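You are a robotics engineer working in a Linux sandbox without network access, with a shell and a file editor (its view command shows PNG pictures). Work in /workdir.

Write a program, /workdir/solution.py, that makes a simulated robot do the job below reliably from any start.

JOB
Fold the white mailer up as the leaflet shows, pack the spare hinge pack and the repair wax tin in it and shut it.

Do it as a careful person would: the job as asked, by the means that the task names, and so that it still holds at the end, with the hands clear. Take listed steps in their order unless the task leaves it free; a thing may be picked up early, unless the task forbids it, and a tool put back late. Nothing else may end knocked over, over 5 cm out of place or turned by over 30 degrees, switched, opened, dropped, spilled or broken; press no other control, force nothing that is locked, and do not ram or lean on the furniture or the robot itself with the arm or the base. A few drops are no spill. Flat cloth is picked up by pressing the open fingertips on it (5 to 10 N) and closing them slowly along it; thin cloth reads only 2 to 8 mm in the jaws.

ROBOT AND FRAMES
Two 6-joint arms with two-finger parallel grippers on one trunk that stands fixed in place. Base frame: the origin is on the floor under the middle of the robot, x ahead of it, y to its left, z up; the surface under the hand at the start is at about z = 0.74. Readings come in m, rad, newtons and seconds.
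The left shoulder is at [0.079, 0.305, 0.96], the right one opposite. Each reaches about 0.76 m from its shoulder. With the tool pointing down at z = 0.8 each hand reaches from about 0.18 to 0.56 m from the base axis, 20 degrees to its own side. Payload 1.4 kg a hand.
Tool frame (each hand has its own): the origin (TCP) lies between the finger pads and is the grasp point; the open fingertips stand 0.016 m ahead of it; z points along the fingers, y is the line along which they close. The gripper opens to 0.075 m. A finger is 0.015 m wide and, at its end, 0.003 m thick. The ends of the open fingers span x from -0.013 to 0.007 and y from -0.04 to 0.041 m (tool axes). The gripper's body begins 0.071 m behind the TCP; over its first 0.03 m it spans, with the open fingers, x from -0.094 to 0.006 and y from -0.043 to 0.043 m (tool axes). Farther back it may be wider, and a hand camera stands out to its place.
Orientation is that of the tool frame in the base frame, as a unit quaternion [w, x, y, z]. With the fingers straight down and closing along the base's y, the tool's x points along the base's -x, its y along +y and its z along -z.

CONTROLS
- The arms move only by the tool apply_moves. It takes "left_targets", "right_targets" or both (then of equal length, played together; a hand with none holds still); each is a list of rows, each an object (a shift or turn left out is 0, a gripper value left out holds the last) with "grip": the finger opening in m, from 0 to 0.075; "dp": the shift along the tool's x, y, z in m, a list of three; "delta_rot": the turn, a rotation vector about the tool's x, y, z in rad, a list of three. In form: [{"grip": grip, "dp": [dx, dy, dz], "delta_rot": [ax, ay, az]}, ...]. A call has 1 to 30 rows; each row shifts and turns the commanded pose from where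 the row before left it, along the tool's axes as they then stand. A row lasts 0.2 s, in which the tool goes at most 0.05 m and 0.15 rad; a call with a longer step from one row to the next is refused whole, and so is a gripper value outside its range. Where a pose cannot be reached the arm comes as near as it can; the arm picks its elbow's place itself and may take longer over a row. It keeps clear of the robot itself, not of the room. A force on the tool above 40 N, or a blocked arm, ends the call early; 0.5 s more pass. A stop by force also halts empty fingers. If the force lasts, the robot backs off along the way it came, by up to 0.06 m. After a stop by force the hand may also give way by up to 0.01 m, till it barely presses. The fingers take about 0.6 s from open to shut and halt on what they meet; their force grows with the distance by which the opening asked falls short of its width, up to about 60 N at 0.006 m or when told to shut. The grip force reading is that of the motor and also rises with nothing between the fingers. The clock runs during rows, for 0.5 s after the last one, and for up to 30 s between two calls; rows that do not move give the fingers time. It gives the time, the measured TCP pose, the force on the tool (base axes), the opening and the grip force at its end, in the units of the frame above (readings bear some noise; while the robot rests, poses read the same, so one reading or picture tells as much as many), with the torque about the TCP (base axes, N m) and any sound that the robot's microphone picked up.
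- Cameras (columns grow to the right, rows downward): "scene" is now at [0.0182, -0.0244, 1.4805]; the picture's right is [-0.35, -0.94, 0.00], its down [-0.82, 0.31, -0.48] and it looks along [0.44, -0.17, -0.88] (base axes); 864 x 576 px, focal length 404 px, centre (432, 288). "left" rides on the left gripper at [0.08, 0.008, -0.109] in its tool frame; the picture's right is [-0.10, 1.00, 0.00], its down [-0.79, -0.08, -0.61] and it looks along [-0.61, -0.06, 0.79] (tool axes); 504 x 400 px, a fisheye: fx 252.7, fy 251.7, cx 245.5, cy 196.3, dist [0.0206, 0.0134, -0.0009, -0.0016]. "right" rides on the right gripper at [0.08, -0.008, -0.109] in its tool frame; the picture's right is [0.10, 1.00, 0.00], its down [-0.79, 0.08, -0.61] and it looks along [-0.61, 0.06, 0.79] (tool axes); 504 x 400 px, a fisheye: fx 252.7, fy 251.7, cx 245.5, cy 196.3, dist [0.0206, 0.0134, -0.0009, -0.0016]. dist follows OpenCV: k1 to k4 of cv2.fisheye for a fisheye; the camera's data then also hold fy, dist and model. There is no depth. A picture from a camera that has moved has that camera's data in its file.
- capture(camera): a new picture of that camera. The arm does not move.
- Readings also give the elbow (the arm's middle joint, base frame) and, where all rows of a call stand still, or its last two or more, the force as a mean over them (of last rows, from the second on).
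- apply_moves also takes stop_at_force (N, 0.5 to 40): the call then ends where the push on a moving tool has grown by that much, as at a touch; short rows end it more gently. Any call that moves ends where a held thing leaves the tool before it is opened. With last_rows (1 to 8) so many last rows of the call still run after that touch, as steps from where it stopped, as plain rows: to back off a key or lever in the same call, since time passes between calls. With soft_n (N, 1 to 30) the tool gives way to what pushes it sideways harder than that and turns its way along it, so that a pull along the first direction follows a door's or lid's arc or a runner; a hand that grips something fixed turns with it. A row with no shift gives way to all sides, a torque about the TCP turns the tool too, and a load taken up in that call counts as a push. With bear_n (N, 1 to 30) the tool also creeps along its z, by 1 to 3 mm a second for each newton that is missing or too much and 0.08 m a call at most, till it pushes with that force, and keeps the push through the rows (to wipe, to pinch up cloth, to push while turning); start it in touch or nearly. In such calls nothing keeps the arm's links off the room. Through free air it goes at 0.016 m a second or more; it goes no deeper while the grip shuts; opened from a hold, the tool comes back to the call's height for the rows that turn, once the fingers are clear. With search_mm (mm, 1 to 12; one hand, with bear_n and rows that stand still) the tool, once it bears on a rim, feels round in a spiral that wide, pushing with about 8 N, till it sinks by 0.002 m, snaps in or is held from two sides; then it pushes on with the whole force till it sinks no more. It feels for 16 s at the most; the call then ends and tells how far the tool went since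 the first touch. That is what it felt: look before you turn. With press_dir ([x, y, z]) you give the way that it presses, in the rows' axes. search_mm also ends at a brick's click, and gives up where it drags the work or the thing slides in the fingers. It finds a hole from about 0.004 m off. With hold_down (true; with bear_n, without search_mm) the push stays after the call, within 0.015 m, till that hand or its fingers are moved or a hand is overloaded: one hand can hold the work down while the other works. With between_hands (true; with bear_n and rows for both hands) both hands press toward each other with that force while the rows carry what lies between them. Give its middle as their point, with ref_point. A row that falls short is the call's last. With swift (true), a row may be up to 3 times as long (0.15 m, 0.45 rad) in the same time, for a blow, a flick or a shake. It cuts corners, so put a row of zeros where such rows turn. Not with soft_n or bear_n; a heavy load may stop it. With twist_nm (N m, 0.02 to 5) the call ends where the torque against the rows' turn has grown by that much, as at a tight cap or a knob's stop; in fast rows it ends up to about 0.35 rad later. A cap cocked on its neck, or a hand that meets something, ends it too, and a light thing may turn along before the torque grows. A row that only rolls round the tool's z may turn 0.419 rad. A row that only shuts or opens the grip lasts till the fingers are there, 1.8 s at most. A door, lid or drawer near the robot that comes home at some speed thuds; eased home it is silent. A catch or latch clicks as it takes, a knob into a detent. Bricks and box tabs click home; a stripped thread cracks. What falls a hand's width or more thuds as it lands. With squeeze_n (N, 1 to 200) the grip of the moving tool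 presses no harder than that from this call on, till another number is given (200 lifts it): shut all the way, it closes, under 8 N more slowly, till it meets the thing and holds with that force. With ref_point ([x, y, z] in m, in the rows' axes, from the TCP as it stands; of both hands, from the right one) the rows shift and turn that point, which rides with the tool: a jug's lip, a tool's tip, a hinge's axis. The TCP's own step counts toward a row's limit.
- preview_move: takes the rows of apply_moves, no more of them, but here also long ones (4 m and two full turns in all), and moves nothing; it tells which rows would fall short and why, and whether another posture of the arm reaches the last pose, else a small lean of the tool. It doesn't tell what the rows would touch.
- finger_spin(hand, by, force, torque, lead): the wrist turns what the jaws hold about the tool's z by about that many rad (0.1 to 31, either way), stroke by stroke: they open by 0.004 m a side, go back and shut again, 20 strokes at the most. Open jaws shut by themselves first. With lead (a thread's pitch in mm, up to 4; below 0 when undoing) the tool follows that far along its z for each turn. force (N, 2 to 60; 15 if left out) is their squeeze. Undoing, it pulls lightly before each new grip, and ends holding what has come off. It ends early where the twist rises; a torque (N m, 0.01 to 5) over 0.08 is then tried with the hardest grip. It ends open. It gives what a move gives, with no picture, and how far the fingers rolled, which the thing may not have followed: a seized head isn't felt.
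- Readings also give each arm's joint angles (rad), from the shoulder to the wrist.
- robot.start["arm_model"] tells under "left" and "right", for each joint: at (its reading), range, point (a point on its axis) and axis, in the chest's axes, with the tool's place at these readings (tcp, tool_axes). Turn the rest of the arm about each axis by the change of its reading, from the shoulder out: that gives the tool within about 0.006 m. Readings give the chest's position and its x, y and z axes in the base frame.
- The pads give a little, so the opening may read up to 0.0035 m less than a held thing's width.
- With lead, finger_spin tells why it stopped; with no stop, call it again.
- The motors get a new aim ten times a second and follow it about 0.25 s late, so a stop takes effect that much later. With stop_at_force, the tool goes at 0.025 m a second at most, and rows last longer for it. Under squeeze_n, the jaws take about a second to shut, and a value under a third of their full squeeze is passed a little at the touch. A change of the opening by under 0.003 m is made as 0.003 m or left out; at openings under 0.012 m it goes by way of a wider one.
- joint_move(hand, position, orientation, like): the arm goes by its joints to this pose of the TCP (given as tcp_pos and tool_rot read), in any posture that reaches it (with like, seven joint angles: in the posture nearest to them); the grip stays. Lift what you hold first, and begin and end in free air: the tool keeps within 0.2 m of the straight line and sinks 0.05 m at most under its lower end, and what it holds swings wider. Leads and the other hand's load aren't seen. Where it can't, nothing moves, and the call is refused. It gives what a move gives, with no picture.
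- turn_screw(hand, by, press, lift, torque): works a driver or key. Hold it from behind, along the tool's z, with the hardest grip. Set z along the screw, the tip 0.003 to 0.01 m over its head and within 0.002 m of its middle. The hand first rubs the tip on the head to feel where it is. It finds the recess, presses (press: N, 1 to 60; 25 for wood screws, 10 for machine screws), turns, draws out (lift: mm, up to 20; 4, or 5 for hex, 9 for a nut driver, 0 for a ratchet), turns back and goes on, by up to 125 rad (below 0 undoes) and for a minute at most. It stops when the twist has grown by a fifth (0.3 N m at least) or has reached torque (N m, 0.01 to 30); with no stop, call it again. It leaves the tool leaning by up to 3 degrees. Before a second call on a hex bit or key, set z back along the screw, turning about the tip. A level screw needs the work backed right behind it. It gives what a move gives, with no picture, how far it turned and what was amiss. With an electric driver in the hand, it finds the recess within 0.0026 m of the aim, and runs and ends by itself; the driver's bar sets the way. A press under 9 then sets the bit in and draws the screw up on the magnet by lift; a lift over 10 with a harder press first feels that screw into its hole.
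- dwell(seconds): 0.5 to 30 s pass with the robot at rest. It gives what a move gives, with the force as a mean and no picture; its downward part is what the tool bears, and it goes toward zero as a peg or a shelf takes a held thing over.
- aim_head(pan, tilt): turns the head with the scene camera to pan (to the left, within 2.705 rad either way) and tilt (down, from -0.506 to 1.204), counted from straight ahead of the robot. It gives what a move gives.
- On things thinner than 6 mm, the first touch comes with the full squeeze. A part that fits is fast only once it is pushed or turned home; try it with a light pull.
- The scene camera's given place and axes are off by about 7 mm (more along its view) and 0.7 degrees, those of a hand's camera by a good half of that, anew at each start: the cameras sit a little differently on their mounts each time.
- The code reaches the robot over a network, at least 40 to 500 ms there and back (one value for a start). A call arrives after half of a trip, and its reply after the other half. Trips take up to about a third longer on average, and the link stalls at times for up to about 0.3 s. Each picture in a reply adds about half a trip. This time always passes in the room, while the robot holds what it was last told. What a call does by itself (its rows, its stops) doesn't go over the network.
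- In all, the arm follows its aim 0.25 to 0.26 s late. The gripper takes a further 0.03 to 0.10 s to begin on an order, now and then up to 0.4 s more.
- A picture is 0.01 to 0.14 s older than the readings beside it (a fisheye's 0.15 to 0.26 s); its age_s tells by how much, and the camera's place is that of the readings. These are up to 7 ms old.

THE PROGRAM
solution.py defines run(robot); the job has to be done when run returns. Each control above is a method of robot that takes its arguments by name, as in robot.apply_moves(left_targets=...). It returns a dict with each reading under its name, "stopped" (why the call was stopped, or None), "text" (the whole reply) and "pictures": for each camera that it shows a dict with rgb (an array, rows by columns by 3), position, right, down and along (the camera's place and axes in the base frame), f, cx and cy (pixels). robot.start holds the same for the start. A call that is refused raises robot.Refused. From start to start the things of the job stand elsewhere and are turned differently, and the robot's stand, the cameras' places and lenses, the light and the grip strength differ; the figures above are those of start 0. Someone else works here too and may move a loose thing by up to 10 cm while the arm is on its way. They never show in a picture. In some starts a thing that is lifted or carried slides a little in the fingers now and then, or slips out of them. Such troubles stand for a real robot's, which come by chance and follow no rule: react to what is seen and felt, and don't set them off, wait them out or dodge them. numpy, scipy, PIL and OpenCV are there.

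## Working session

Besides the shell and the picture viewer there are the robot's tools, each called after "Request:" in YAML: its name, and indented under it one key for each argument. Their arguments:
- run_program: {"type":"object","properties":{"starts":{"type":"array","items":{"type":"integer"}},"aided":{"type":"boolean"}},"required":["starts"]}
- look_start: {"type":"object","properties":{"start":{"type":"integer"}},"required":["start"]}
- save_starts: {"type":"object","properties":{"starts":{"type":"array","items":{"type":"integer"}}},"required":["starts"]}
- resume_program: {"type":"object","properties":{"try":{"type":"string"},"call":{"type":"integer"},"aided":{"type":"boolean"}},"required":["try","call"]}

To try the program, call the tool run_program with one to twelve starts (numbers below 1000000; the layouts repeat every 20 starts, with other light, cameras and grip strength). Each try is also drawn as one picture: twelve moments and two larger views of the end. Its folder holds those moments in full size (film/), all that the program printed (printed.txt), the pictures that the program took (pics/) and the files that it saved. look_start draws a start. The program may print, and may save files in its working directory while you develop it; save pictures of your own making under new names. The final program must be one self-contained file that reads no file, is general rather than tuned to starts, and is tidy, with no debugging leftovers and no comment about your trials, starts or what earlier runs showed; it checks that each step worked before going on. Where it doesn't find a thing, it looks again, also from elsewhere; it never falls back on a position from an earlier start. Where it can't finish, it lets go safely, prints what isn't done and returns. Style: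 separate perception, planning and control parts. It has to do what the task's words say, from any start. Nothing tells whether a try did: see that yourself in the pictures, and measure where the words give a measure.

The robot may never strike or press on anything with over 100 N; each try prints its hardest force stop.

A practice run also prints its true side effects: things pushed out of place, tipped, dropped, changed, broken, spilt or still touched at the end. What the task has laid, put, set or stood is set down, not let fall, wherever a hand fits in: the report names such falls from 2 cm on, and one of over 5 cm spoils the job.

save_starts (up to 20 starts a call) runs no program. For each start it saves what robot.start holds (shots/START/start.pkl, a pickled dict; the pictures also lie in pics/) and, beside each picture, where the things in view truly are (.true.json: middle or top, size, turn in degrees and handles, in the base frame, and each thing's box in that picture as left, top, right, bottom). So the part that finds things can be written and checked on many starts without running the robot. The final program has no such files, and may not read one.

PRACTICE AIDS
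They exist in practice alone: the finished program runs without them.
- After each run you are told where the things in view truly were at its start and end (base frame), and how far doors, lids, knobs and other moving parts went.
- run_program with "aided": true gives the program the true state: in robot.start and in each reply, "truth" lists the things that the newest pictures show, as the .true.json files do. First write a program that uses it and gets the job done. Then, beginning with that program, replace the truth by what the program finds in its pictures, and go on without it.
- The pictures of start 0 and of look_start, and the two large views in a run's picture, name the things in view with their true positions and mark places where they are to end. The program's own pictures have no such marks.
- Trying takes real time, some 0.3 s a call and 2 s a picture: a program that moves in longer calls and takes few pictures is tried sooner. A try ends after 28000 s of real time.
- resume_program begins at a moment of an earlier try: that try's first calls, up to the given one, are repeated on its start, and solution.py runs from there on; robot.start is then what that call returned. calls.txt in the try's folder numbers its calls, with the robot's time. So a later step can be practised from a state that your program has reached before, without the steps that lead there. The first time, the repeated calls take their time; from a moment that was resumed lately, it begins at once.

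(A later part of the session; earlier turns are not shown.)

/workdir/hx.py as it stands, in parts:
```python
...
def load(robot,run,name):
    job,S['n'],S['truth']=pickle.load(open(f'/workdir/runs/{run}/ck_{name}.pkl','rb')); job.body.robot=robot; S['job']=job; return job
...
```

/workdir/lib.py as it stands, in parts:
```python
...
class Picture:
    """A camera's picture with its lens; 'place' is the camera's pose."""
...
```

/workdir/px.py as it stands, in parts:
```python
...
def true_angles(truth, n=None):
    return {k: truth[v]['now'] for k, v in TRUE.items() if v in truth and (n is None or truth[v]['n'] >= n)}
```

```bash
cd /workdir && cat px.py mock.py body.py tmp/t4.py tmp/c1.py solution.py; ls runs | tail -40
```

```text
"""articulated perception (draft)"""
from lib import *

def within(corners, points, margin=0.0):
    """Whether flat points lie in an anticlockwise convex outline."""
    corners = np.array(corners, float)
    outward = unit(np.roll(corners, -1, 0) - corners)[:, ::-1] * [1, -1]
    return np.all(points[..., :2] @ outward.T < np.sum(corners * outward, axis=1) + margin, axis=-1)

def rim(name):
    """Points round a panel, the way out of the card at each, and whether the card is cut there."""
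    panel = PANELS[name]
    borders = [panel.corners + panel.corners[:1]] + (panel.cuts if name == "base" else [])
    points, outward = cut_samples(replace(panel, cuts=borders), 4)
    joined = [other for key, other in PANELS.items() if key == panel.parent or other.parent == name]
    return points, outward, ~np.any([within(other.corners, points + outward, 1.5) for other in joined], axis=0)

RIMS = {name: rim(name) for name in PANELS}

def family(name):
    return [name] + [member for key, panel in PANELS.items() if panel.parent == name for member in family(key)]

def nearest_card(poses, eye, points):
    """How far along each ray from the eye through a point the first panel lies (1 at the point)."""
    nearest = np.full(len(points), np.inf)
    for name, m in poses.items():
        start, rays = carry(inverse(m), eye), (points - eye) @ m[:3, :3]
        reach = (CARD / 2 - start[2]) / (rays[:, 2] + 1e-9)
        nearest = np.where(within(PANELS[name].corners, start + reach[:, None] * rays), np.minimum(nearest, reach), nearest)
    return nearest

def dark_edges(angles, eye, names=PANELS):
    """The edges at which white card is seen against its own cut face or the bench: by panel, in flat coordinates."""
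    poses, edges, tests = panel_poses(angles), {}, []
    for name in names:
        points, outward, cut = RIMS[name]
        view = unit(carry(inverse(poses[name]), eye) - points)
        points = points * [1, 1, view[0, 2] > 0]
        along = np.cross([0, 0, 1], outward)
        beside = unit(np.cross(along, view)) * np.sign(view[0, 2])
        edges[name] = np.stack([points, points + along, points + beside])
        dark = cut & (np.sum(view * outward, axis=1) > 0.35)
        tests.append((carry(poses[name], points - outward + view), carry(poses[name], points + 5 * beside), dark))
    inside, outside, dark = map(np.concatenate, zip(*tests))
    hits = nearest_card(poses, eye, np.vstack([inside, outside])).reshape(2, -1)
    shown = np.split((hits[0] > 1) & (dark | np.isinf(hits[1])), np.cumsum([len(RIMS[name][0]) for name in names]))
    return {name: edges[name][:, keep] for name, keep in zip(names, shown)}

def edge_pixels(picture, place, angles, edges):
    poses = panel_poses(angles)
    points = np.concatenate([carry(poses[name], flat) for name, flat in edges.items()], axis=1)
    return picture.pixels(carry(place, points / 1000))

def eye_of(picture, place):
    return carry(inverse(place), picture.place[:3, 3]) * 1000

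def agreement(picture, place, angles, names=PANELS, width=1.5):
    pixels = edge_pixels(picture, place, angles, dark_edges(angles, eye_of(picture, place), names))
    normals, scale = edge_normals(pixels)
    step = np.max([np.log(picture.sample(pixels[0] + (o - 1.5) * normals) / picture.sample(pixels[0] + (o + 0.8) * normals)) for o in (-0.7, 0, 0.7)], axis=0)
    return np.sum((np.clip(step / 0.25, -1, 1) - 0.35) * scale)

def refine(picture, place, angles, spreads, widths=(3, 2, 1.5, 1, 1), shift=0.01):
    names = list(spreads)
    def state(v):
        return place @ nudge([v[0], v[1], 0, 0, 0, v[2]]), {**angles, **{n: angles.get(n, 0) + a for n, a in zip(names, v[3:])}}
    edges = dark_edges(angles, eye_of(picture, place))
    fit = fit_edges(picture, lambda v: edge_pixels(picture, *state(v), edges), [shift, shift, 6 * shift, *spreads.values()], widths)
    return *state(fit.values), fit

def draw(picture, place, angles, s=3, box=(280, 130, 590, 370), color=(0, 0, 255)):
    im = cv2.resize(picture.rgb[box[1]:box[3], box[0]:box[2], ::-1].copy(), None, fx=s, fy=s, interpolation=cv2.INTER_CUBIC)
    for p in edge_pixels(picture, place, angles, dark_edges(angles, eye_of(picture, place)))[0]:
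        cv2.circle(im, tuple(np.round((p - box[:2] + .5) * s - .5).astype(int)), 1, color, -1)
    return im

TRUE = {'front': 'front wall', 'back': 'back wall', 'lid': 'lid', 'tuck': 'tuck flap'}
for s in SIDES:
    TRUE.update({f'{s} {a}': f'{s} {b}' for a, b in (('front ear', 'front ear'), ('back ear', 'back ear'), ('outer', 'outer wall'), ('top', 'wall top'), ('inner', 'inner wall'), ('wing', 'lid wing'))})
def true_angles(truth, n=None):
    return {k: truth[v]['now'] for k, v in TRUE.items() if v in truth and (n is None or truth[v]['n'] >= n)}
"""offline dry run: prints clearances of every move"""
import gx, ex, hx, fx
from gx import *
REC={h:[] for h in SIDES}; IGN=set(); LIM=[12]
_lead=Hand.lead
def lead(self,q):
    REC[self.name].append((self.arm.true_tool(q),self.grip,q)); return _lead(self,q)
def send(self,steps,**k):
    job=S['job']; n=max(map(len,REC.values())); worst={}
    def note(k,v,what=''):
        if k not in worst or v<worst[k][0]: worst[k]=(v,what)
    for i in range(n):
        Sp={h:body.spheres(h,*(REC[h][min(i,len(REC[h])-1)][:2] if REC[h] else (hand.tool(),hand.grip))) for h,hand in self.hands.items()}
        note('hands',body.gap(*Sp.values())*1000-5)
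        for h in steps:
            q=REC[h][min(i,len(REC[h])-1)][2]; m=np.minimum(q-JOINT_LOW,JOINT_HIGH-q); note(h[0]+'q',m.min()*100,f'q{m.argmin()+1}')
            note(h[0]+'plate',body.plate_gap(Sp[h])*1000-15); note(h[0]+'floor',body.floor_gap(Sp[h][Sp[h][:,3]>.0075])*1000+5)
            for p,(d,j) in pgaps(job.mailer,Sp[h],getattr(job,'angles',{}),LIM[0]).items():
                if p not in IGN and (d<0 or body.NAMES[j] not in('f4','f14','f26')) and not(p=='O' and d>-5): note(h[0]+':'+p,d,body.NAMES[j]+f'@{i}/{n}')
    off={'hands':5,'rplate':15,'lplate':15,'rfloor':-5,'lfloor':-5}
    f=traceback.extract_stack(); where=' '.join(f'{x.name}:{x.lineno}' for x in f if x.name not in('<module>','send','move','run','go'))
    out=' '.join(f'{k}={v+off.get(k,0):.0f}{w and "("+w+")"}' for k,(v,w) in worst.items() if v<LIM[0])
    if out: print('  ',where,'|',out)
    for h in steps: REC[h].clear(); self.hands[h].q=self.hands[h].goal.copy(); self.hands[h].width=self.hands[h].grip
def mock(x=0.39,**angles):
    Hand.lead=lead; Body.send=send; Body.settle=lambda *a,**k:None
    def go(job,name,aims,tag='',pace=0.01,pic=None,cap=True,wait=1): job.body.move({name:aims},pace=pace)
    for m in (gx,ex,fx): m.go=go; m.st=lambda *a,**k:None
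    gx.measure=lambda *a,**k:None
    job=offline(); S['job']=job; job.mailer=on_bench(x,0,-np.pi/2); job.angles=dict({k:0 for k in PANELS},**{k.replace('_',' '):v for k,v in angles.items()})
    for hand in job.hands.values(): hand.q=np.array(PARKED); hand.start_afresh()
    return job
"""sphere model of the arm"""
from lib import *
from functools import lru_cache
@lru_cache(None)
def grip_spheres(w=0.0):
    S=[]
    for s in (-1,1):
        for z,xs,r,y in ((12,(-3,),4,2),(2,(-3,),5,3),(-10,(-2,-13),6,4),(-22,(-3,-16,-28),8,5),(-36,(-5,-22,-40),10,8),(-52,(-7,-30,-62),12,13)):
            S+=[(x,s*(y+w*500),z,r) for x in xs]
    S+=[(x,y,-84,16) for x in (-78,-44,-10) for y in (-28,0,28)]
    S+=[(-44,0,z,31) for z in (-105,-130,-160)]
    S+=[(x,0,-127,12) for x in (0,25,50,70)]+[(92,0,-120,19)]
    return np.array(S,float)/1000
ARMS={h:Arm(h) for h in SIDES}
NAMES=['f%d'%z for s in (0,1) for z,n in ((4,1),(14,1),(26,2),(38,3),(52,3),(68,3)) for _ in range(n)]+['body']*9+['mot']*3+['stalk']*4+['cam']+['q5']*2+['arm']*14
def spheres(h,M,w=0.0):
    arm=ARMS[h]; q=arm.joints(M)
    _,P,D=arm.links(q); G=grip_spheres(round(float(w),3)); out=-arm.sign*D[4]
    S=[np.c_[carry(M,G[:,:3]),G[:,3]],np.array([[*(P[4]+out*d),0.032] for d in (0.045,0.068)])]
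    d=unit(P[3]-P[2]); fz=turn(D[1]*np.arctan2(0.06,0.245))@np.cross(d,D[1])
    for a,b,r,n in ((P[1],P[2],0.045,5),(P[2]+0.05*fz,P[3],0.036,6),(P[3],P[4],0.036,3)):
        S.append(np.c_[a+(b-a)*np.linspace(0,1,n)[:,None],np.full(n,r)])
    return np.vstack(S)
def gap(A,Bs): return (np.linalg.norm(A[:,None,:3]-Bs[None,:,:3],axis=-1)-A[:,None,3]-Bs[None,:,3]).min()
def plate_gap(S):
    S=S[:-14]; lo=np.array([-0.078,-0.405,0.86]); hi=np.array([0.145,0.405,0.893])
    return (np.linalg.norm(S[:,:3]-np.clip(S[:,:3],lo,hi),axis=1)-S[:,3]).min()
def floor_gap(S,z=0.74): return (S[:,2]-S[:,3]).min()-z
import sys; sys.path.insert(0,'/workdir')
from mock import *
LIM[0]=12
box=dict(front=88,right_front_ear=90,left_front_ear=90,right_back_ear=90,left_back_ear=90,right_wing=92,left_wing=92,**{f'{s}_{p}':90 for s in SIDES for p in('outer','top','inner')})
job=mock(0.39,back=88,**box)
hold_middle(job,'left'); IGN.add('T'); tuck(job,'right'); leave(job,'left'); job.angles['tuck']=47
hold_top(job,'left'); close(job,'right')
import sys,pickle,glob; sys.path.insert(0,'/workdir')
from lib import *
def cardness(P):
    chroma=lambda rgb: np.log((rgb[...,2]+8.0)/(rgb[...,0]+8.0))
    bench=np.median(chroma(P.from_above(np.arange(0.28,0.66,0.005),np.arange(-0.5,0.5,0.005),BENCH)))
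    card=chroma(200*P.tint())
    return np.clip(3*(gaussian_filter(chroma(P.rgb),0.6)-(card+bench)/2)/(card-bench),-1,1),bench,card
ims=[]
for i in range(20):
    P=Picture(pickle.load(open(f'/workdir/shots/{i}/start.pkl','rb'))['pictures']['scene']); c,b,k=cardness(P); print(i,round(b,2),round(k,2),end='; ')
    if i%2==0: ims.append(cv2.resize(np.hstack([P.rgb[...,::-1],np.repeat((c*127+128).astype(np.uint8)[...,None],3,2)]),None,fx=.3,fy=.3,interpolation=cv2.INTER_AREA))
fs=sorted(glob.glob('/workdir/runs/0[4-6]*/m[0-9]*.pkl')); print(len(fs))
o=[]
for f in (fs[2],fs[8],fs[-1]):
    P=Picture(pickle.load(open(f,'rb'))); c,b,k=cardness(P)
    ridge=1-P.blue/cv2.morphologyEx(P.blue,cv2.MORPH_CLOSE,np.ones((5,5)))
    g=lambda a: np.repeat(np.clip(a,0,255).astype(np.uint8)[...,None],3,2)
    o.append(np.vstack([a[130:340,280:590] for a in (P.rgb[...,::-1],g(c*127+128),g(ridge*500))]))
cv2.imwrite('/workdir/tmp/m.png',cv2.resize(np.hstack(o),None,fx=1.5,fy=1.5))
cv2.imwrite('/workdir/tmp/m2.png',np.vstack([np.hstack(ims[k:k+2]) for k in range(0,10,2)]))
import sys; sys.path.insert(0,'/workdir')
from gx import *
@guard
def run(robot):
    job=load(robot,'060_start11','tuck')
    hold_top(job,'left',22); close(job,'right'); leave(job,'left',0.05); st(job,'end',name='end'); job.park(); st(job,'end',name='end2')
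024_start2
025_start11
026_start11
027_start11
028_start11
029_start11
030_start11
031_start11
032_start11
033_start11
034_start11
035_start11
036_start11
037_start11
038_start11
039_start11
040_start11
041_start11
042_start11
043_start11
044_start11
045_start11
046_start11
047_start11
048_start11
049_start11
050_start11
051_start11
052_start11
053_start11
054_start11
055_start11
056_start11
057_start11
058_start11
059_start11
060_start11
061_start11
062_start11
063_start11
```

```bash
cd /workdir && cat > tmp/v1.py <<'E'
import sys,pickle,glob; sys.path.insert(0,'/workdir')
from px import *
fs=sorted(glob.glob('/workdir/runs/0[4-6]*/m[0-9]*.pkl'))+['/workdir/runs/063_start11/end2.pkl']
o=[]
for f in fs:
    d=pickle.load(open(f,'rb')); P=Picture(d)
    T=true_angles(d['truth'])
    print(f.split('/')[-2][:3],f.split('/')[-1],{k:round(v) for k,v in T.items() if abs(v)>3})
    o.append(P.rgb[110:370,260:610,::-1])
sel=[o[i] for i in (0,2,4,8,10,13,16,18,19)]
cv2.imwrite('/workdir/tmp/m.png',cv2.resize(np.vstack([np.hstack(sel[k:k+3]) for k in (0,3,6)]),None,fx=1.4,fy=1.4,interpolation=cv2.INTER_CUBIC))
E
python tmp/v1.py | cut -c1-220 | head -8; ls runs/043_start11 runs/063_start11; cat runs/063_start11/printed.txt | tr -s ' ' | head -30 | cut -c1-200
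```

```text
044 m212.pkl {'front': 88, 'back': 147, 'right front ear': -21, 'right back ear': -3, 'left front ear': -25, 'left back ear': -9}
044 m221.pkl {'front': 88, 'back': 147, 'right front ear': -21, 'right back ear': -3, 'left front ear': -25, 'left back ear': -9}
045 m212.pkl {'front': 88, 'back': 147, 'right front ear': -21, 'right back ear': -3, 'left front ear': -25, 'left back ear': -9}
045 m226.pkl {'front': 88, 'back': 147, 'right front ear': -21, 'right back ear': -3, 'left front ear': -25, 'left back ear': -9}
045 m262.pkl {'front': 88, 'back': 78, 'right front ear': -3, 'right back ear': -3, 'left front ear': -25, 'left back ear': -9}
046 m212.pkl {'front': 88, 'back': 147, 'right front ear': -21, 'right back ear': -3, 'left front ear': -25, 'left back ear': -9}
046 m218.pkl {'front': 90, 'back': 82, 'right front ear': -21, 'right back ear': -3, 'left front ear': -25, 'left back ear': -9}
046 m251.pkl {'front': 90, 'back': 74, 'right front ear': 96, 'right back ear': 92, 'left front ear': -25, 'left back ear': -9}
runs/043_start11:
backtop.pkl
calls.txt
ck_back1.pkl
ck_walls.pkl
d188.pkl
d190.pkl
d192.pkl
d194.pkl
d196.pkl
d198.pkl
d200.pkl
d202.pkl
d204.pkl
end.pkl
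film
film.png
out.pkl
pics
printed.txt
solution.py

runs/063_start11:
c0.pkl
c18.pkl
c32.pkl
c42.pkl
c48.pkl
c5.pkl
c52.pkl
c54.pkl
c56.pkl
c60.pkl
c64.pkl
c68.pkl
calls.txt
end.pkl
end2.pkl
film
film.png
l683.pkl
l784.pkl
l905.pkl
l920.pkl
l9212.pkl
pics
printed.txt
solution.py
601 hold F[-5.7,-6.7,27.3] L[-111,-15,67]m[-5,-4,-1] | F=90 B=89 T=45 lfe=90? lbe=91? lo=90 lt=88 li=91 lw=93 rfe=90? rbe=90? ro=90 rt=89 ri=90 rw=93 @393,-6,741,-95
605 before F[-4.7,7.5,3.1] R[-12,50,235]m[-2,0,-2]w72.5 | F=90 B=89 T=45 lfe=90? lbe=91? lo=90 lt=88 li=91 lw=93 rfe=90? rbe=90? ro=90 rt=89 ri=90 rw=93 @393,-6,741,-95
608 5,51 n2 P[-0.8 -0.6 -1.3] R[-8,22,221]m[2,0,0]w72.5 | F=90 B=91 L=7 T=50 lfe=90? lbe=91? lo=90 lt=88 li=91 lw=93 rfe=90? rbe=90? ro=90 rt=89 ri=90 rw=93 @393,-6,741,-95
610 18,56 n1 P[-0.7 -1.1 -1.5] R[-11,-13,203]m[-1,3,0]w72.5 | F=90 B=91 L=7 T=57 lfe=90? lbe=91? lo=90 lt=88 li=91 lw=93 rfe=90? rbe=90? ro=90 rt=89 ri=90 rw=93 @393,-6,741,-95
612 32,60 n1 P[-0.5 -0.8 -1.8] R[-12,-44,177]m[-2,3,1]w44.7 | F=90 B=91 L=7? T=64 lfe=90? lbe=91? lo=90 lt=88 li=91 lw=93 rfe=90? rbe=90? ro=90 rt=89 ri=90 rw=93 @393,-7,741,-95
614 42,66 n1 P[-0.4 0.3 -2.3] R[-11,-66,151]m[-1,-2,1]w53.8 | F=90 B=91 L=44 T=63 lfe=90? lbe=91? lo=90 lt=88 li=91 lw=93? rfe=90? rbe=90? ro=90 rt=89 ri=90 rw=93 @393,-7,741,-95
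617 48,75 n2 P[-0.3 2.4 -3.3] R[-11,-72,130]m[-1,-3,0]w57.1 | F=90 B=91 L=50 T=71 lfe=90? lbe=91? lo=90 lt=88 li=91? lw=93? rfe=90? rbe=90? ro=90 rt=89 ri=90 rw=93? @393,-7,741,-95
619 52,86 n1 P[-0.4 3.5 -3.5] R[-9,-69,114]m[1,-2,0]w56.9 | F=90 B=91 L=55 T=81 lfe=90? lbe=91? lo=90 lt=88 li=91? lw=93? rfe=90? rbe=90? ro=90 rt=89 ri=90 rw=93? @393,-7,741,-95
621 54,98 n1 P[-0.1 3.9 -2.5] R[-9,-64,102]m[1,-2,-2]w54.4 | F=90 B=91 L=59 T=93 lfe=90? lbe=91? lo=90 lt=88 li=91? lw=93? rfe=90? rbe=90? ro=90 rt=89 ri=90 rw=93? @393,-7,741,-95
623 56,110 n1 P[-0.1 4. -2.2] R[-9,-55,96]m[1,1,0]w51.4 | F=90 B=90 L=60 T=108 lfe=90? lbe=91? lo=90 lt=88 li=91 lw=93? rfe=90? rbe=90? ro=90 rt=89 ri=90 rw=93? @393,-7,741,-95
625 60,111 n1 P[-0.6 4.2 -3. ] R[-9,-54,90]m[1,2,2]w51.4 | F=90 B=90 L=63 T=111 lfe=90? lbe=91? lo=90 lt=88 li=91 lw=93? rfe=90? rbe=90? ro=90 rt=89 ri=90? rw=93? @393,-7,741,-95
627 64,111 n1 P[-0.3 3.4 -2.1] R[-10,-55,79]m[0,2,0]w54.6 | F=90 B=90 L=67 T=110 lfe=90? lbe=91? lo=90 lt=88 li=91 lw=93? rfe=90? rbe=90? ro=90 rt=89 ri=90? rw=93? @393,-7,741,-95
629 68,110 n1 P[-0.2 2.8 -1.7] R[-9,-57,71]m[1,2,0]w57.8 | F=90 B=90 L=71 T=108 lfe=90? lbe=91? lo=90 lt=88 li=91 lw=93? rfe=90? rbe=90? ro=90 rt=89 ri=90? rw=93? @393,-7,741,-95
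631 (68,3) F[0.1,1.7,-1.9] R[-6,-24,102]m[4,2,-4]w69.9 | F=89 B=90 L=71 T=102 lfe=90? lbe=91? lo=90 lt=88 li=91? lw=93? rfe=90? rbe=90? ro=90 rt=89 ri=90? rw=93? @393,-7,741,-95
633 (78,4) F[2.7,-1.3,2.7] R[-6,-29,87]m[4,2,-3]w69.9 | F=89 B=91 L=80 T=98 lfe=90? lbe=91? lo=90 lt=88 li=91? lw=93? rfe=90? rbe=90? ro=90 rt=89 ri=90? rw=93? @393,-7,741,-95
635 (90,5) F[4.3,-3.2,6.8] R[-4,-35,67]m[6,-1,-2]w69.9 | F=89 B=91 L=91 T=98 lfe=90? lbe=91? lo=90 lt=88 li=91 lw=93? rfe=90? rbe=90? ro=90 rt=89 ri=90? rw=93? @393,-7,741,-95
637 (92,12) F[0.8,-1.4,17.3] R[-3,-37,65]m[7,-2,0]w69.7 | F=89 B=91 L=91 T=98? lfe=90? lbe=91? lo=90 lt=88 li=91 lw=93? rfe=90? rbe=90? ro=90 rt=89 ri=90? rw=93? @393,-7,741,-95
639 (92,0) F[2.7,-1.0,9.8] R[-4,-35,68]m[6,-1,2]w69.7 | F=89 B=91 L=91 T=98? lfe=90? lbe=91? lo=90 lt=88 li=91 lw=93? rfe=90? rbe=90? ro=90 rt=89 ri=90? rw=93? @393,-7,741,-95
644 end | F=89? B=91? L=91? T=98? lfe=90? lbe=91? lo=90? lt=88? li=91? lw=93? rfe=90? rbe=90? ro=90? rt=89 ri=90? rw=93? @393,-7,741,-95
646 end | F=89? B=91? L=91? T=98? lfe=90? lbe=91? lo=90? lt=88? li=91? lw=93? rfe=90? rbe=90? ro=90? rt=89 ri=90? rw=93? @393,-7,741,-95
 
```

View /workdir/tmp/m.png

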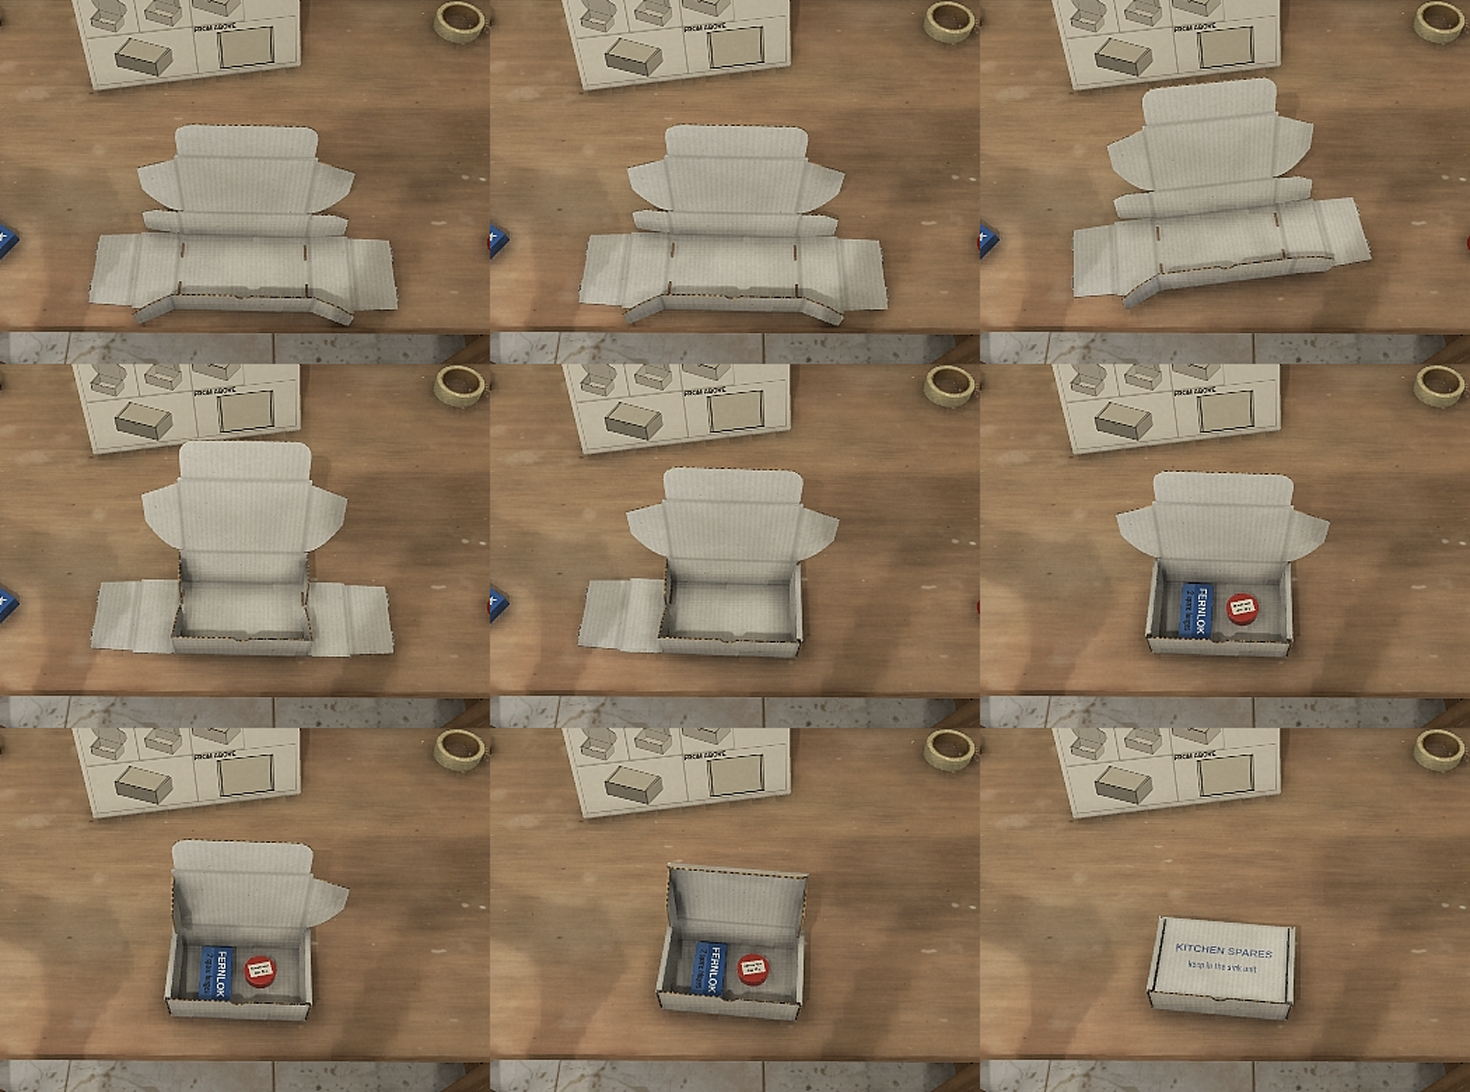

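```bash
cd /workdir && for r in 041 043 046 047 051 053 055 060; do echo "#### $r"; tail -n +4 runs/${r}_start11/solution.py; done; for r in 043 047 053; do echo "#### $r"; tr -s ' ' < runs/${r}_start11/printed.txt | cut -c1-170 | awk 'NR%2==1' | head -40; done
```

```text
#### 041
def run(robot):
    job=load(robot,'038_start11','front1')
    job.lift_off('left',height=0.02); hold(job,'left',(92,16,3),25,along=lean(-35,0)); print(F(job,'left'))
    front_push(job); ckpt(job,'front2')
#### 043
def run(robot):
    job=load(robot,'042_start11','front2'); job.park('right')
    job.lift_off('left',height=0.02); hold(job,'left',(35,5,3),18,along=lean(-25,15))
    ear_handle(job,'back')
    job.lift_off('left',height=0.08); hold(job,'left',(195,20,3),25,along=lean(-25,0),cam=-Y); ckpt(job,'back1')
    back_sweep(job); job.lift_off('left'); job.park(); st(job,'end',name='end'); ckpt(job,'walls')
#### 046
def run(robot):
    job=load(robot,'043_start11','walls'); job.angles={'front':85,'back':85}
    ears={f'{s}_{w}_ear':(-60,120) for s in SIDES for w in ('front','back')}
    measure(job,front=(70,100),back=(70,100),**ears)
    take_wall(job,'left',on_bench(0.39,0,-np.pi/2)); measure(job); ckpt(job,'shifted')
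    back_ear(job,'right'); front_ear(job,'right')
    let_go(job,'left'); job.park(); measure(job,**ears); ckpt(job,'ears1')
#### 047
def run(robot):
    job=load(robot,'046_start11','ears1'); job.angles['right front ear']=96
    ears={f'{s}_{w}_ear':(-60,120) for s in SIDES for w in ('front','back')}
    take_wall(job,'right'); back_ear(job,'left'); front_ear(job,'left')
    let_go(job,'right'); job.park(); measure(job,**ears); ckpt(job,'ears')
    hold_base(job,'left'); side_pry(job,'right'); ckpt(job,'pried'); side_roll(job,'right'); leave(job,'right',0.02); leave(job,'left'); st(job,'end',name='end'); ckpt(job,'side1')
#### 051
def run(robot):
    job=load(robot,'048_start11','side1'); measure(job,back=(70,95))
    hold_base(job,'left'); side_pry(job,'right'); ckpt(job,'pried')
    side_roll(job,'right'); leave(job,'right',0.02); leave(job,'left'); st(job,'end',name='end'); ckpt(job,'side1')
#### 053
def run(robot):
    job=load(robot,'052_start11','pried')
    side_roll(job,'left'); leave(job,'left',0.02); leave(job,'right'); job.angles.update({'left outer':90,'left top':85,'left inner':95}); measure(job); ckpt(job,'sides')
#### 055
def run(robot):
    job=load(robot,'053_start11','sides')
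    pack(job,PACK); pack(job,TIN); measure(job); ckpt(job,'packed')
    hold_top(job,'left'); wing(job,'right')
#### 060
def run(robot):
    job=load(robot,'055_start11','packed'); sync(job)
    lock(job,'left'); seat(job,['left']); seat(job,['right']); measure(job)
    for R in ('left','right'):
        hold_middle(job,OTHER[R]); wing(job,R); job.angles[R+' wing']=92
        if R=='left': leave(job,OTHER[R])
        measure(job)
    tuck(job,'right'); leave(job,'left'); job.angles['tuck']=47; measure(job,tuck=(20,80))
    sync(job); ckpt(job,'tuck')
#### 043
159 touch F[0.6,-0.3,6.8] R[173,90,-1]m[0,-2,-1]w69.9 | 
161 in F[7.2,-4.6,2.6] R[166,91,0]m[-2,-1,0]w70.6 | 
165 off F[-2.3,6.2,-0.2] R[186,90,51]m[1,-2,-4]w69.9 | F=88 lfe=-25 rfe=-21 rbe=26 @355,-7,741,-90
169 pinch F[-0.2,6.4,0.0] R[123,105,21]m[0,-2,-2]w2.1 | F=88 lfe=-25 rfe=-21? rbe=50 @355,-7,741,-90
175 open F[-2.2,-4.2,1.8] R[165,78,62]m[1,-1,0]w39.7 | F=88 B=27 lfe=-25 rfe=-21 rbe=26 @353,-8,741,-91
179 up F[0.5,0.3,-2.3] R[148,74,75]m[1,-1,-1] | F=88 B=22 lfe=-25 rfe=-21 rbe=10 @353,-8,741,-91
186 under F[1.9,5.3,-4.2] R[133,216,37]m[0,-2,-2] | F=88? B=23 lfe=-25 rfe=-21? rbe=10 @353,-8,742,-91
190 95 +0.0 F[1.7,7.0,-0.5] R[97,69,114]m[2,-2,-3] | F=88? B=91 L=4 lfe=-25 rfe=-21? rbe=10 @353,-8,742,-91
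194 122 +-0.8 F[0.5,1.7,3.6] R[87,28,70]m[0,-7,1] | F=88? B=124 L=4 lfe=-25 rfe=-21 rbe=3 @353,-8,742,-91
198 144 +-2.1 F[1.6,6.4,2.3] R[85,24,50]m[0,4,7] | F=88? B=137 L=2 lfe=-25 lbe=-2 rfe=-21 rbe=-2 @353,-8,742,-91
202 144 +2.8 F[-0.0,5.8,3.4] R[85,19,45]m[0,-1,3] | F=88? B=141 L=2 lfe=-25? lbe=-10 rfe=-21 rbe=-10 @353,-8,741,-91
206 152 +6.3 F[1.4,7.4,8.8] R[86,12,38]m[1,-2,3] | F=88? B=147 L=2 lfe=-25? lbe=-24 rfe=-21 rbe=-26 @353,-8,741,-91
211 end | F=88? B=147? lfe=-25 lbe=-9? rfe=-21 rbe=-3 @353,-8,741,-91
 
#### 047
254 pinch F[1.1,1.1,6.5] R[62,-69,42]m[0,-1,-1]w2.5 | 
258 before F[0.6,-0.1,2.0] L[-147,101,7]m[-2,0,0] | F=90 B=74 lfe=-25? lbe=-9 rfe=96 rbe=92 @384,-5,742,-90
262 100 F[0.6,2.8,-2.5] L[-100,29,30]m[5,3,3] | F=90 B=78 lfe=-25 lbe=106 rfe=96 rbe=92 @384,-5,742,-89
266 168 F[-2.0,-5.3,1.9] L[-58,63,24]m[4,6,5] | F=90 B=70 lfe=-25 lbe=172 rfe=96 rbe=92 @384,-5,742,-90
275 before F[-0.8,-0.5,2.3] L[-131,-106,36]m[-2,-1,0] | F=90 B=70 lfe=-25 lbe=94 rfe=96 rbe=92 @384,-5,742,-90
279 100 F[-3.5,-3.9,1.2] L[-102,-28,41]m[1,-5,2] | F=90 B=70 lfe=112 lbe=94 rfe=96 rbe=92 @387,-7,742,-91
283 170 F[-0.6,5.4,-0.8] L[-71,-51,38]m[-7,2,0] | F=90 B=70 lfe=172 lbe=94 rfe=96 rbe=92 @386,-6,742,-91
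288 M 389,-1,-91.2 (true 386,-6,-91) ok0.83 F=88 B=70 rfe=-2(96) rbe=93 lbe=98
295 touch F[-0.5,1.1,8.7] R[249,-1,0]m[-1,-1,0]w70.3 | 
297 in F[6.2,-2.9,3.2] R[241,0,1]m[-3,0,0]w71.0 | 
301 30 F[2.7,4.2,-1.0] R[219,0,68]m[-7,0,-1]w70.8 | F=89 B=70 lfe=96 lbe=94 rfe=96 rbe=92 ro=19 rt=14 ri=13 @387,-6,741,-91
305 off F[-0.4,-3.3,-0.6] R[336,0,99]m[1,0,-1]w70.6 | F=89 B=70 lfe=96 lbe=94 rfe=96 rbe=92 ro=41 @387,-6,741,-91
307 under F[3.8,2.6,-1.7] R[236,-5,19]m[5,-5,-6] | F=89 B=70 lfe=96 lbe=94 rfe=96 rbe=92 ro=13 @387,-6,741,-91
311 90 F[3.8,-2.7,0.5] R[113,2,120]m[-3,2,1]w69.9 | F=89 B=70 lfe=96 lbe=94 rfe=96 rbe=92 ro=86 rt=6 ri=6 @387,-6,741,-91
315 90 F[2.0,-0.2,9.2] R[65,-1,73]m[8,0,0]w69.9 | F=89 B=70 lfe=96 lbe=94 rfe=96 rbe=94 ro=91 rt=24 ri=73 @387,-6,741,-91
319 150 F[3.2,-9.3,29.8] R[72,0,62]m[-6,0,33]w39.7 | F=89 B=72 lfe=96 lbe=94 rfe=110 rbe=92 ro=91 rt=9 ri=100 @387,-6,741,-91
323 170 F[4.9,-10.1,34.7] R[86,0,59]m[-6,0,37]w30.0 | F=89 B=73 lfe=96 lbe=94 rfe=100 rbe=91 ro=91 rt=7 ri=108 @387,-6,741,-91
327 pinch F[5.5,-12.7,36.8] R[100,1,58]m[-5,1,38]w19.9 | F=89 B=76 lfe=96 lbe=94 rfe=98 rbe=91 ro=91 rt=12 ri=116 @387,-6,741,-91
 ! 330 stopped in row 5 (right hand): the held thing left the tool; the commanded pose is now the measured one
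 
#### 053
413 under F[-4.4,1.4,-1.2] L[-233,-6,21]m[-2,-1,1] | 
416 90 F[-0.9,0.2,2.9] L[-54,-7,67]m[2,-2,-3]w69.5 | F=88 B=85 lfe=95? lbe=91? lo=90 lt=88 li=11 rfe=90 rbe=90? ro=90 rt=80 ri=100 @385,-2,741,-92
420 150 F[1.7,-1.5,5.0] L[-71,-2,24]m[1,3,6]w38.9 | F=88 B=86 lfe=95? lbe=91? lo=90 lt=99 li=50 rfe=90 rbe=90? ro=90 rt=80 ri=100 @385,-2,741,-92
 grip 1.3
 grip 5.7
427 0.018 F[0.8,2.6,1.4] L[-110,-2,21]m[0,3,6]w16.8 | F=88 B=86 lfe=95? lbe=91? lo=90 lt=74 li=97 rfe=90 rbe=90? ro=90 rt=80 ri=100 @386,-2,741,-92
429 0.012 F[1.2,1.4,1.5] L[-109,-2,21]m[1,3,6]w12.2 | F=88 B=86 lfe=95? lbe=91? lo=90 lt=69 li=107 rfe=90 rbe=90? ro=90 rt=80 ri=100 @386,-2,741,-92
431 0.006 F[2.5,2.2,2.4] L[-108,-1,21]m[2,3,6]w8.6 | F=87 B=86 lfe=95? lbe=91? lo=90 lt=69 li=111 rfe=90 rbe=90? ro=90 rt=80 ri=100 @386,-3,742,-92
433 pinch F[-3.4,-3.1,5.8] L[-105,0,22]m[0,5,7]w8.6 | F=87 B=86 lfe=95? lbe=91? lo=90 lt=70 li=110 rfe=90 rbe=90? ro=90 rt=80 ri=100 @386,-3,741,-92
437 up F[0.7,2.9,-0.1] L[-103,-36,78]m[1,2,2]w30.2 | F=87 B=86 lfe=95? lbe=91? lo=90 lt=69 li=109 rfe=90 rbe=90? ro=90 rt=80 ri=100 @386,-3,741,-92
CKPT sides 442
```

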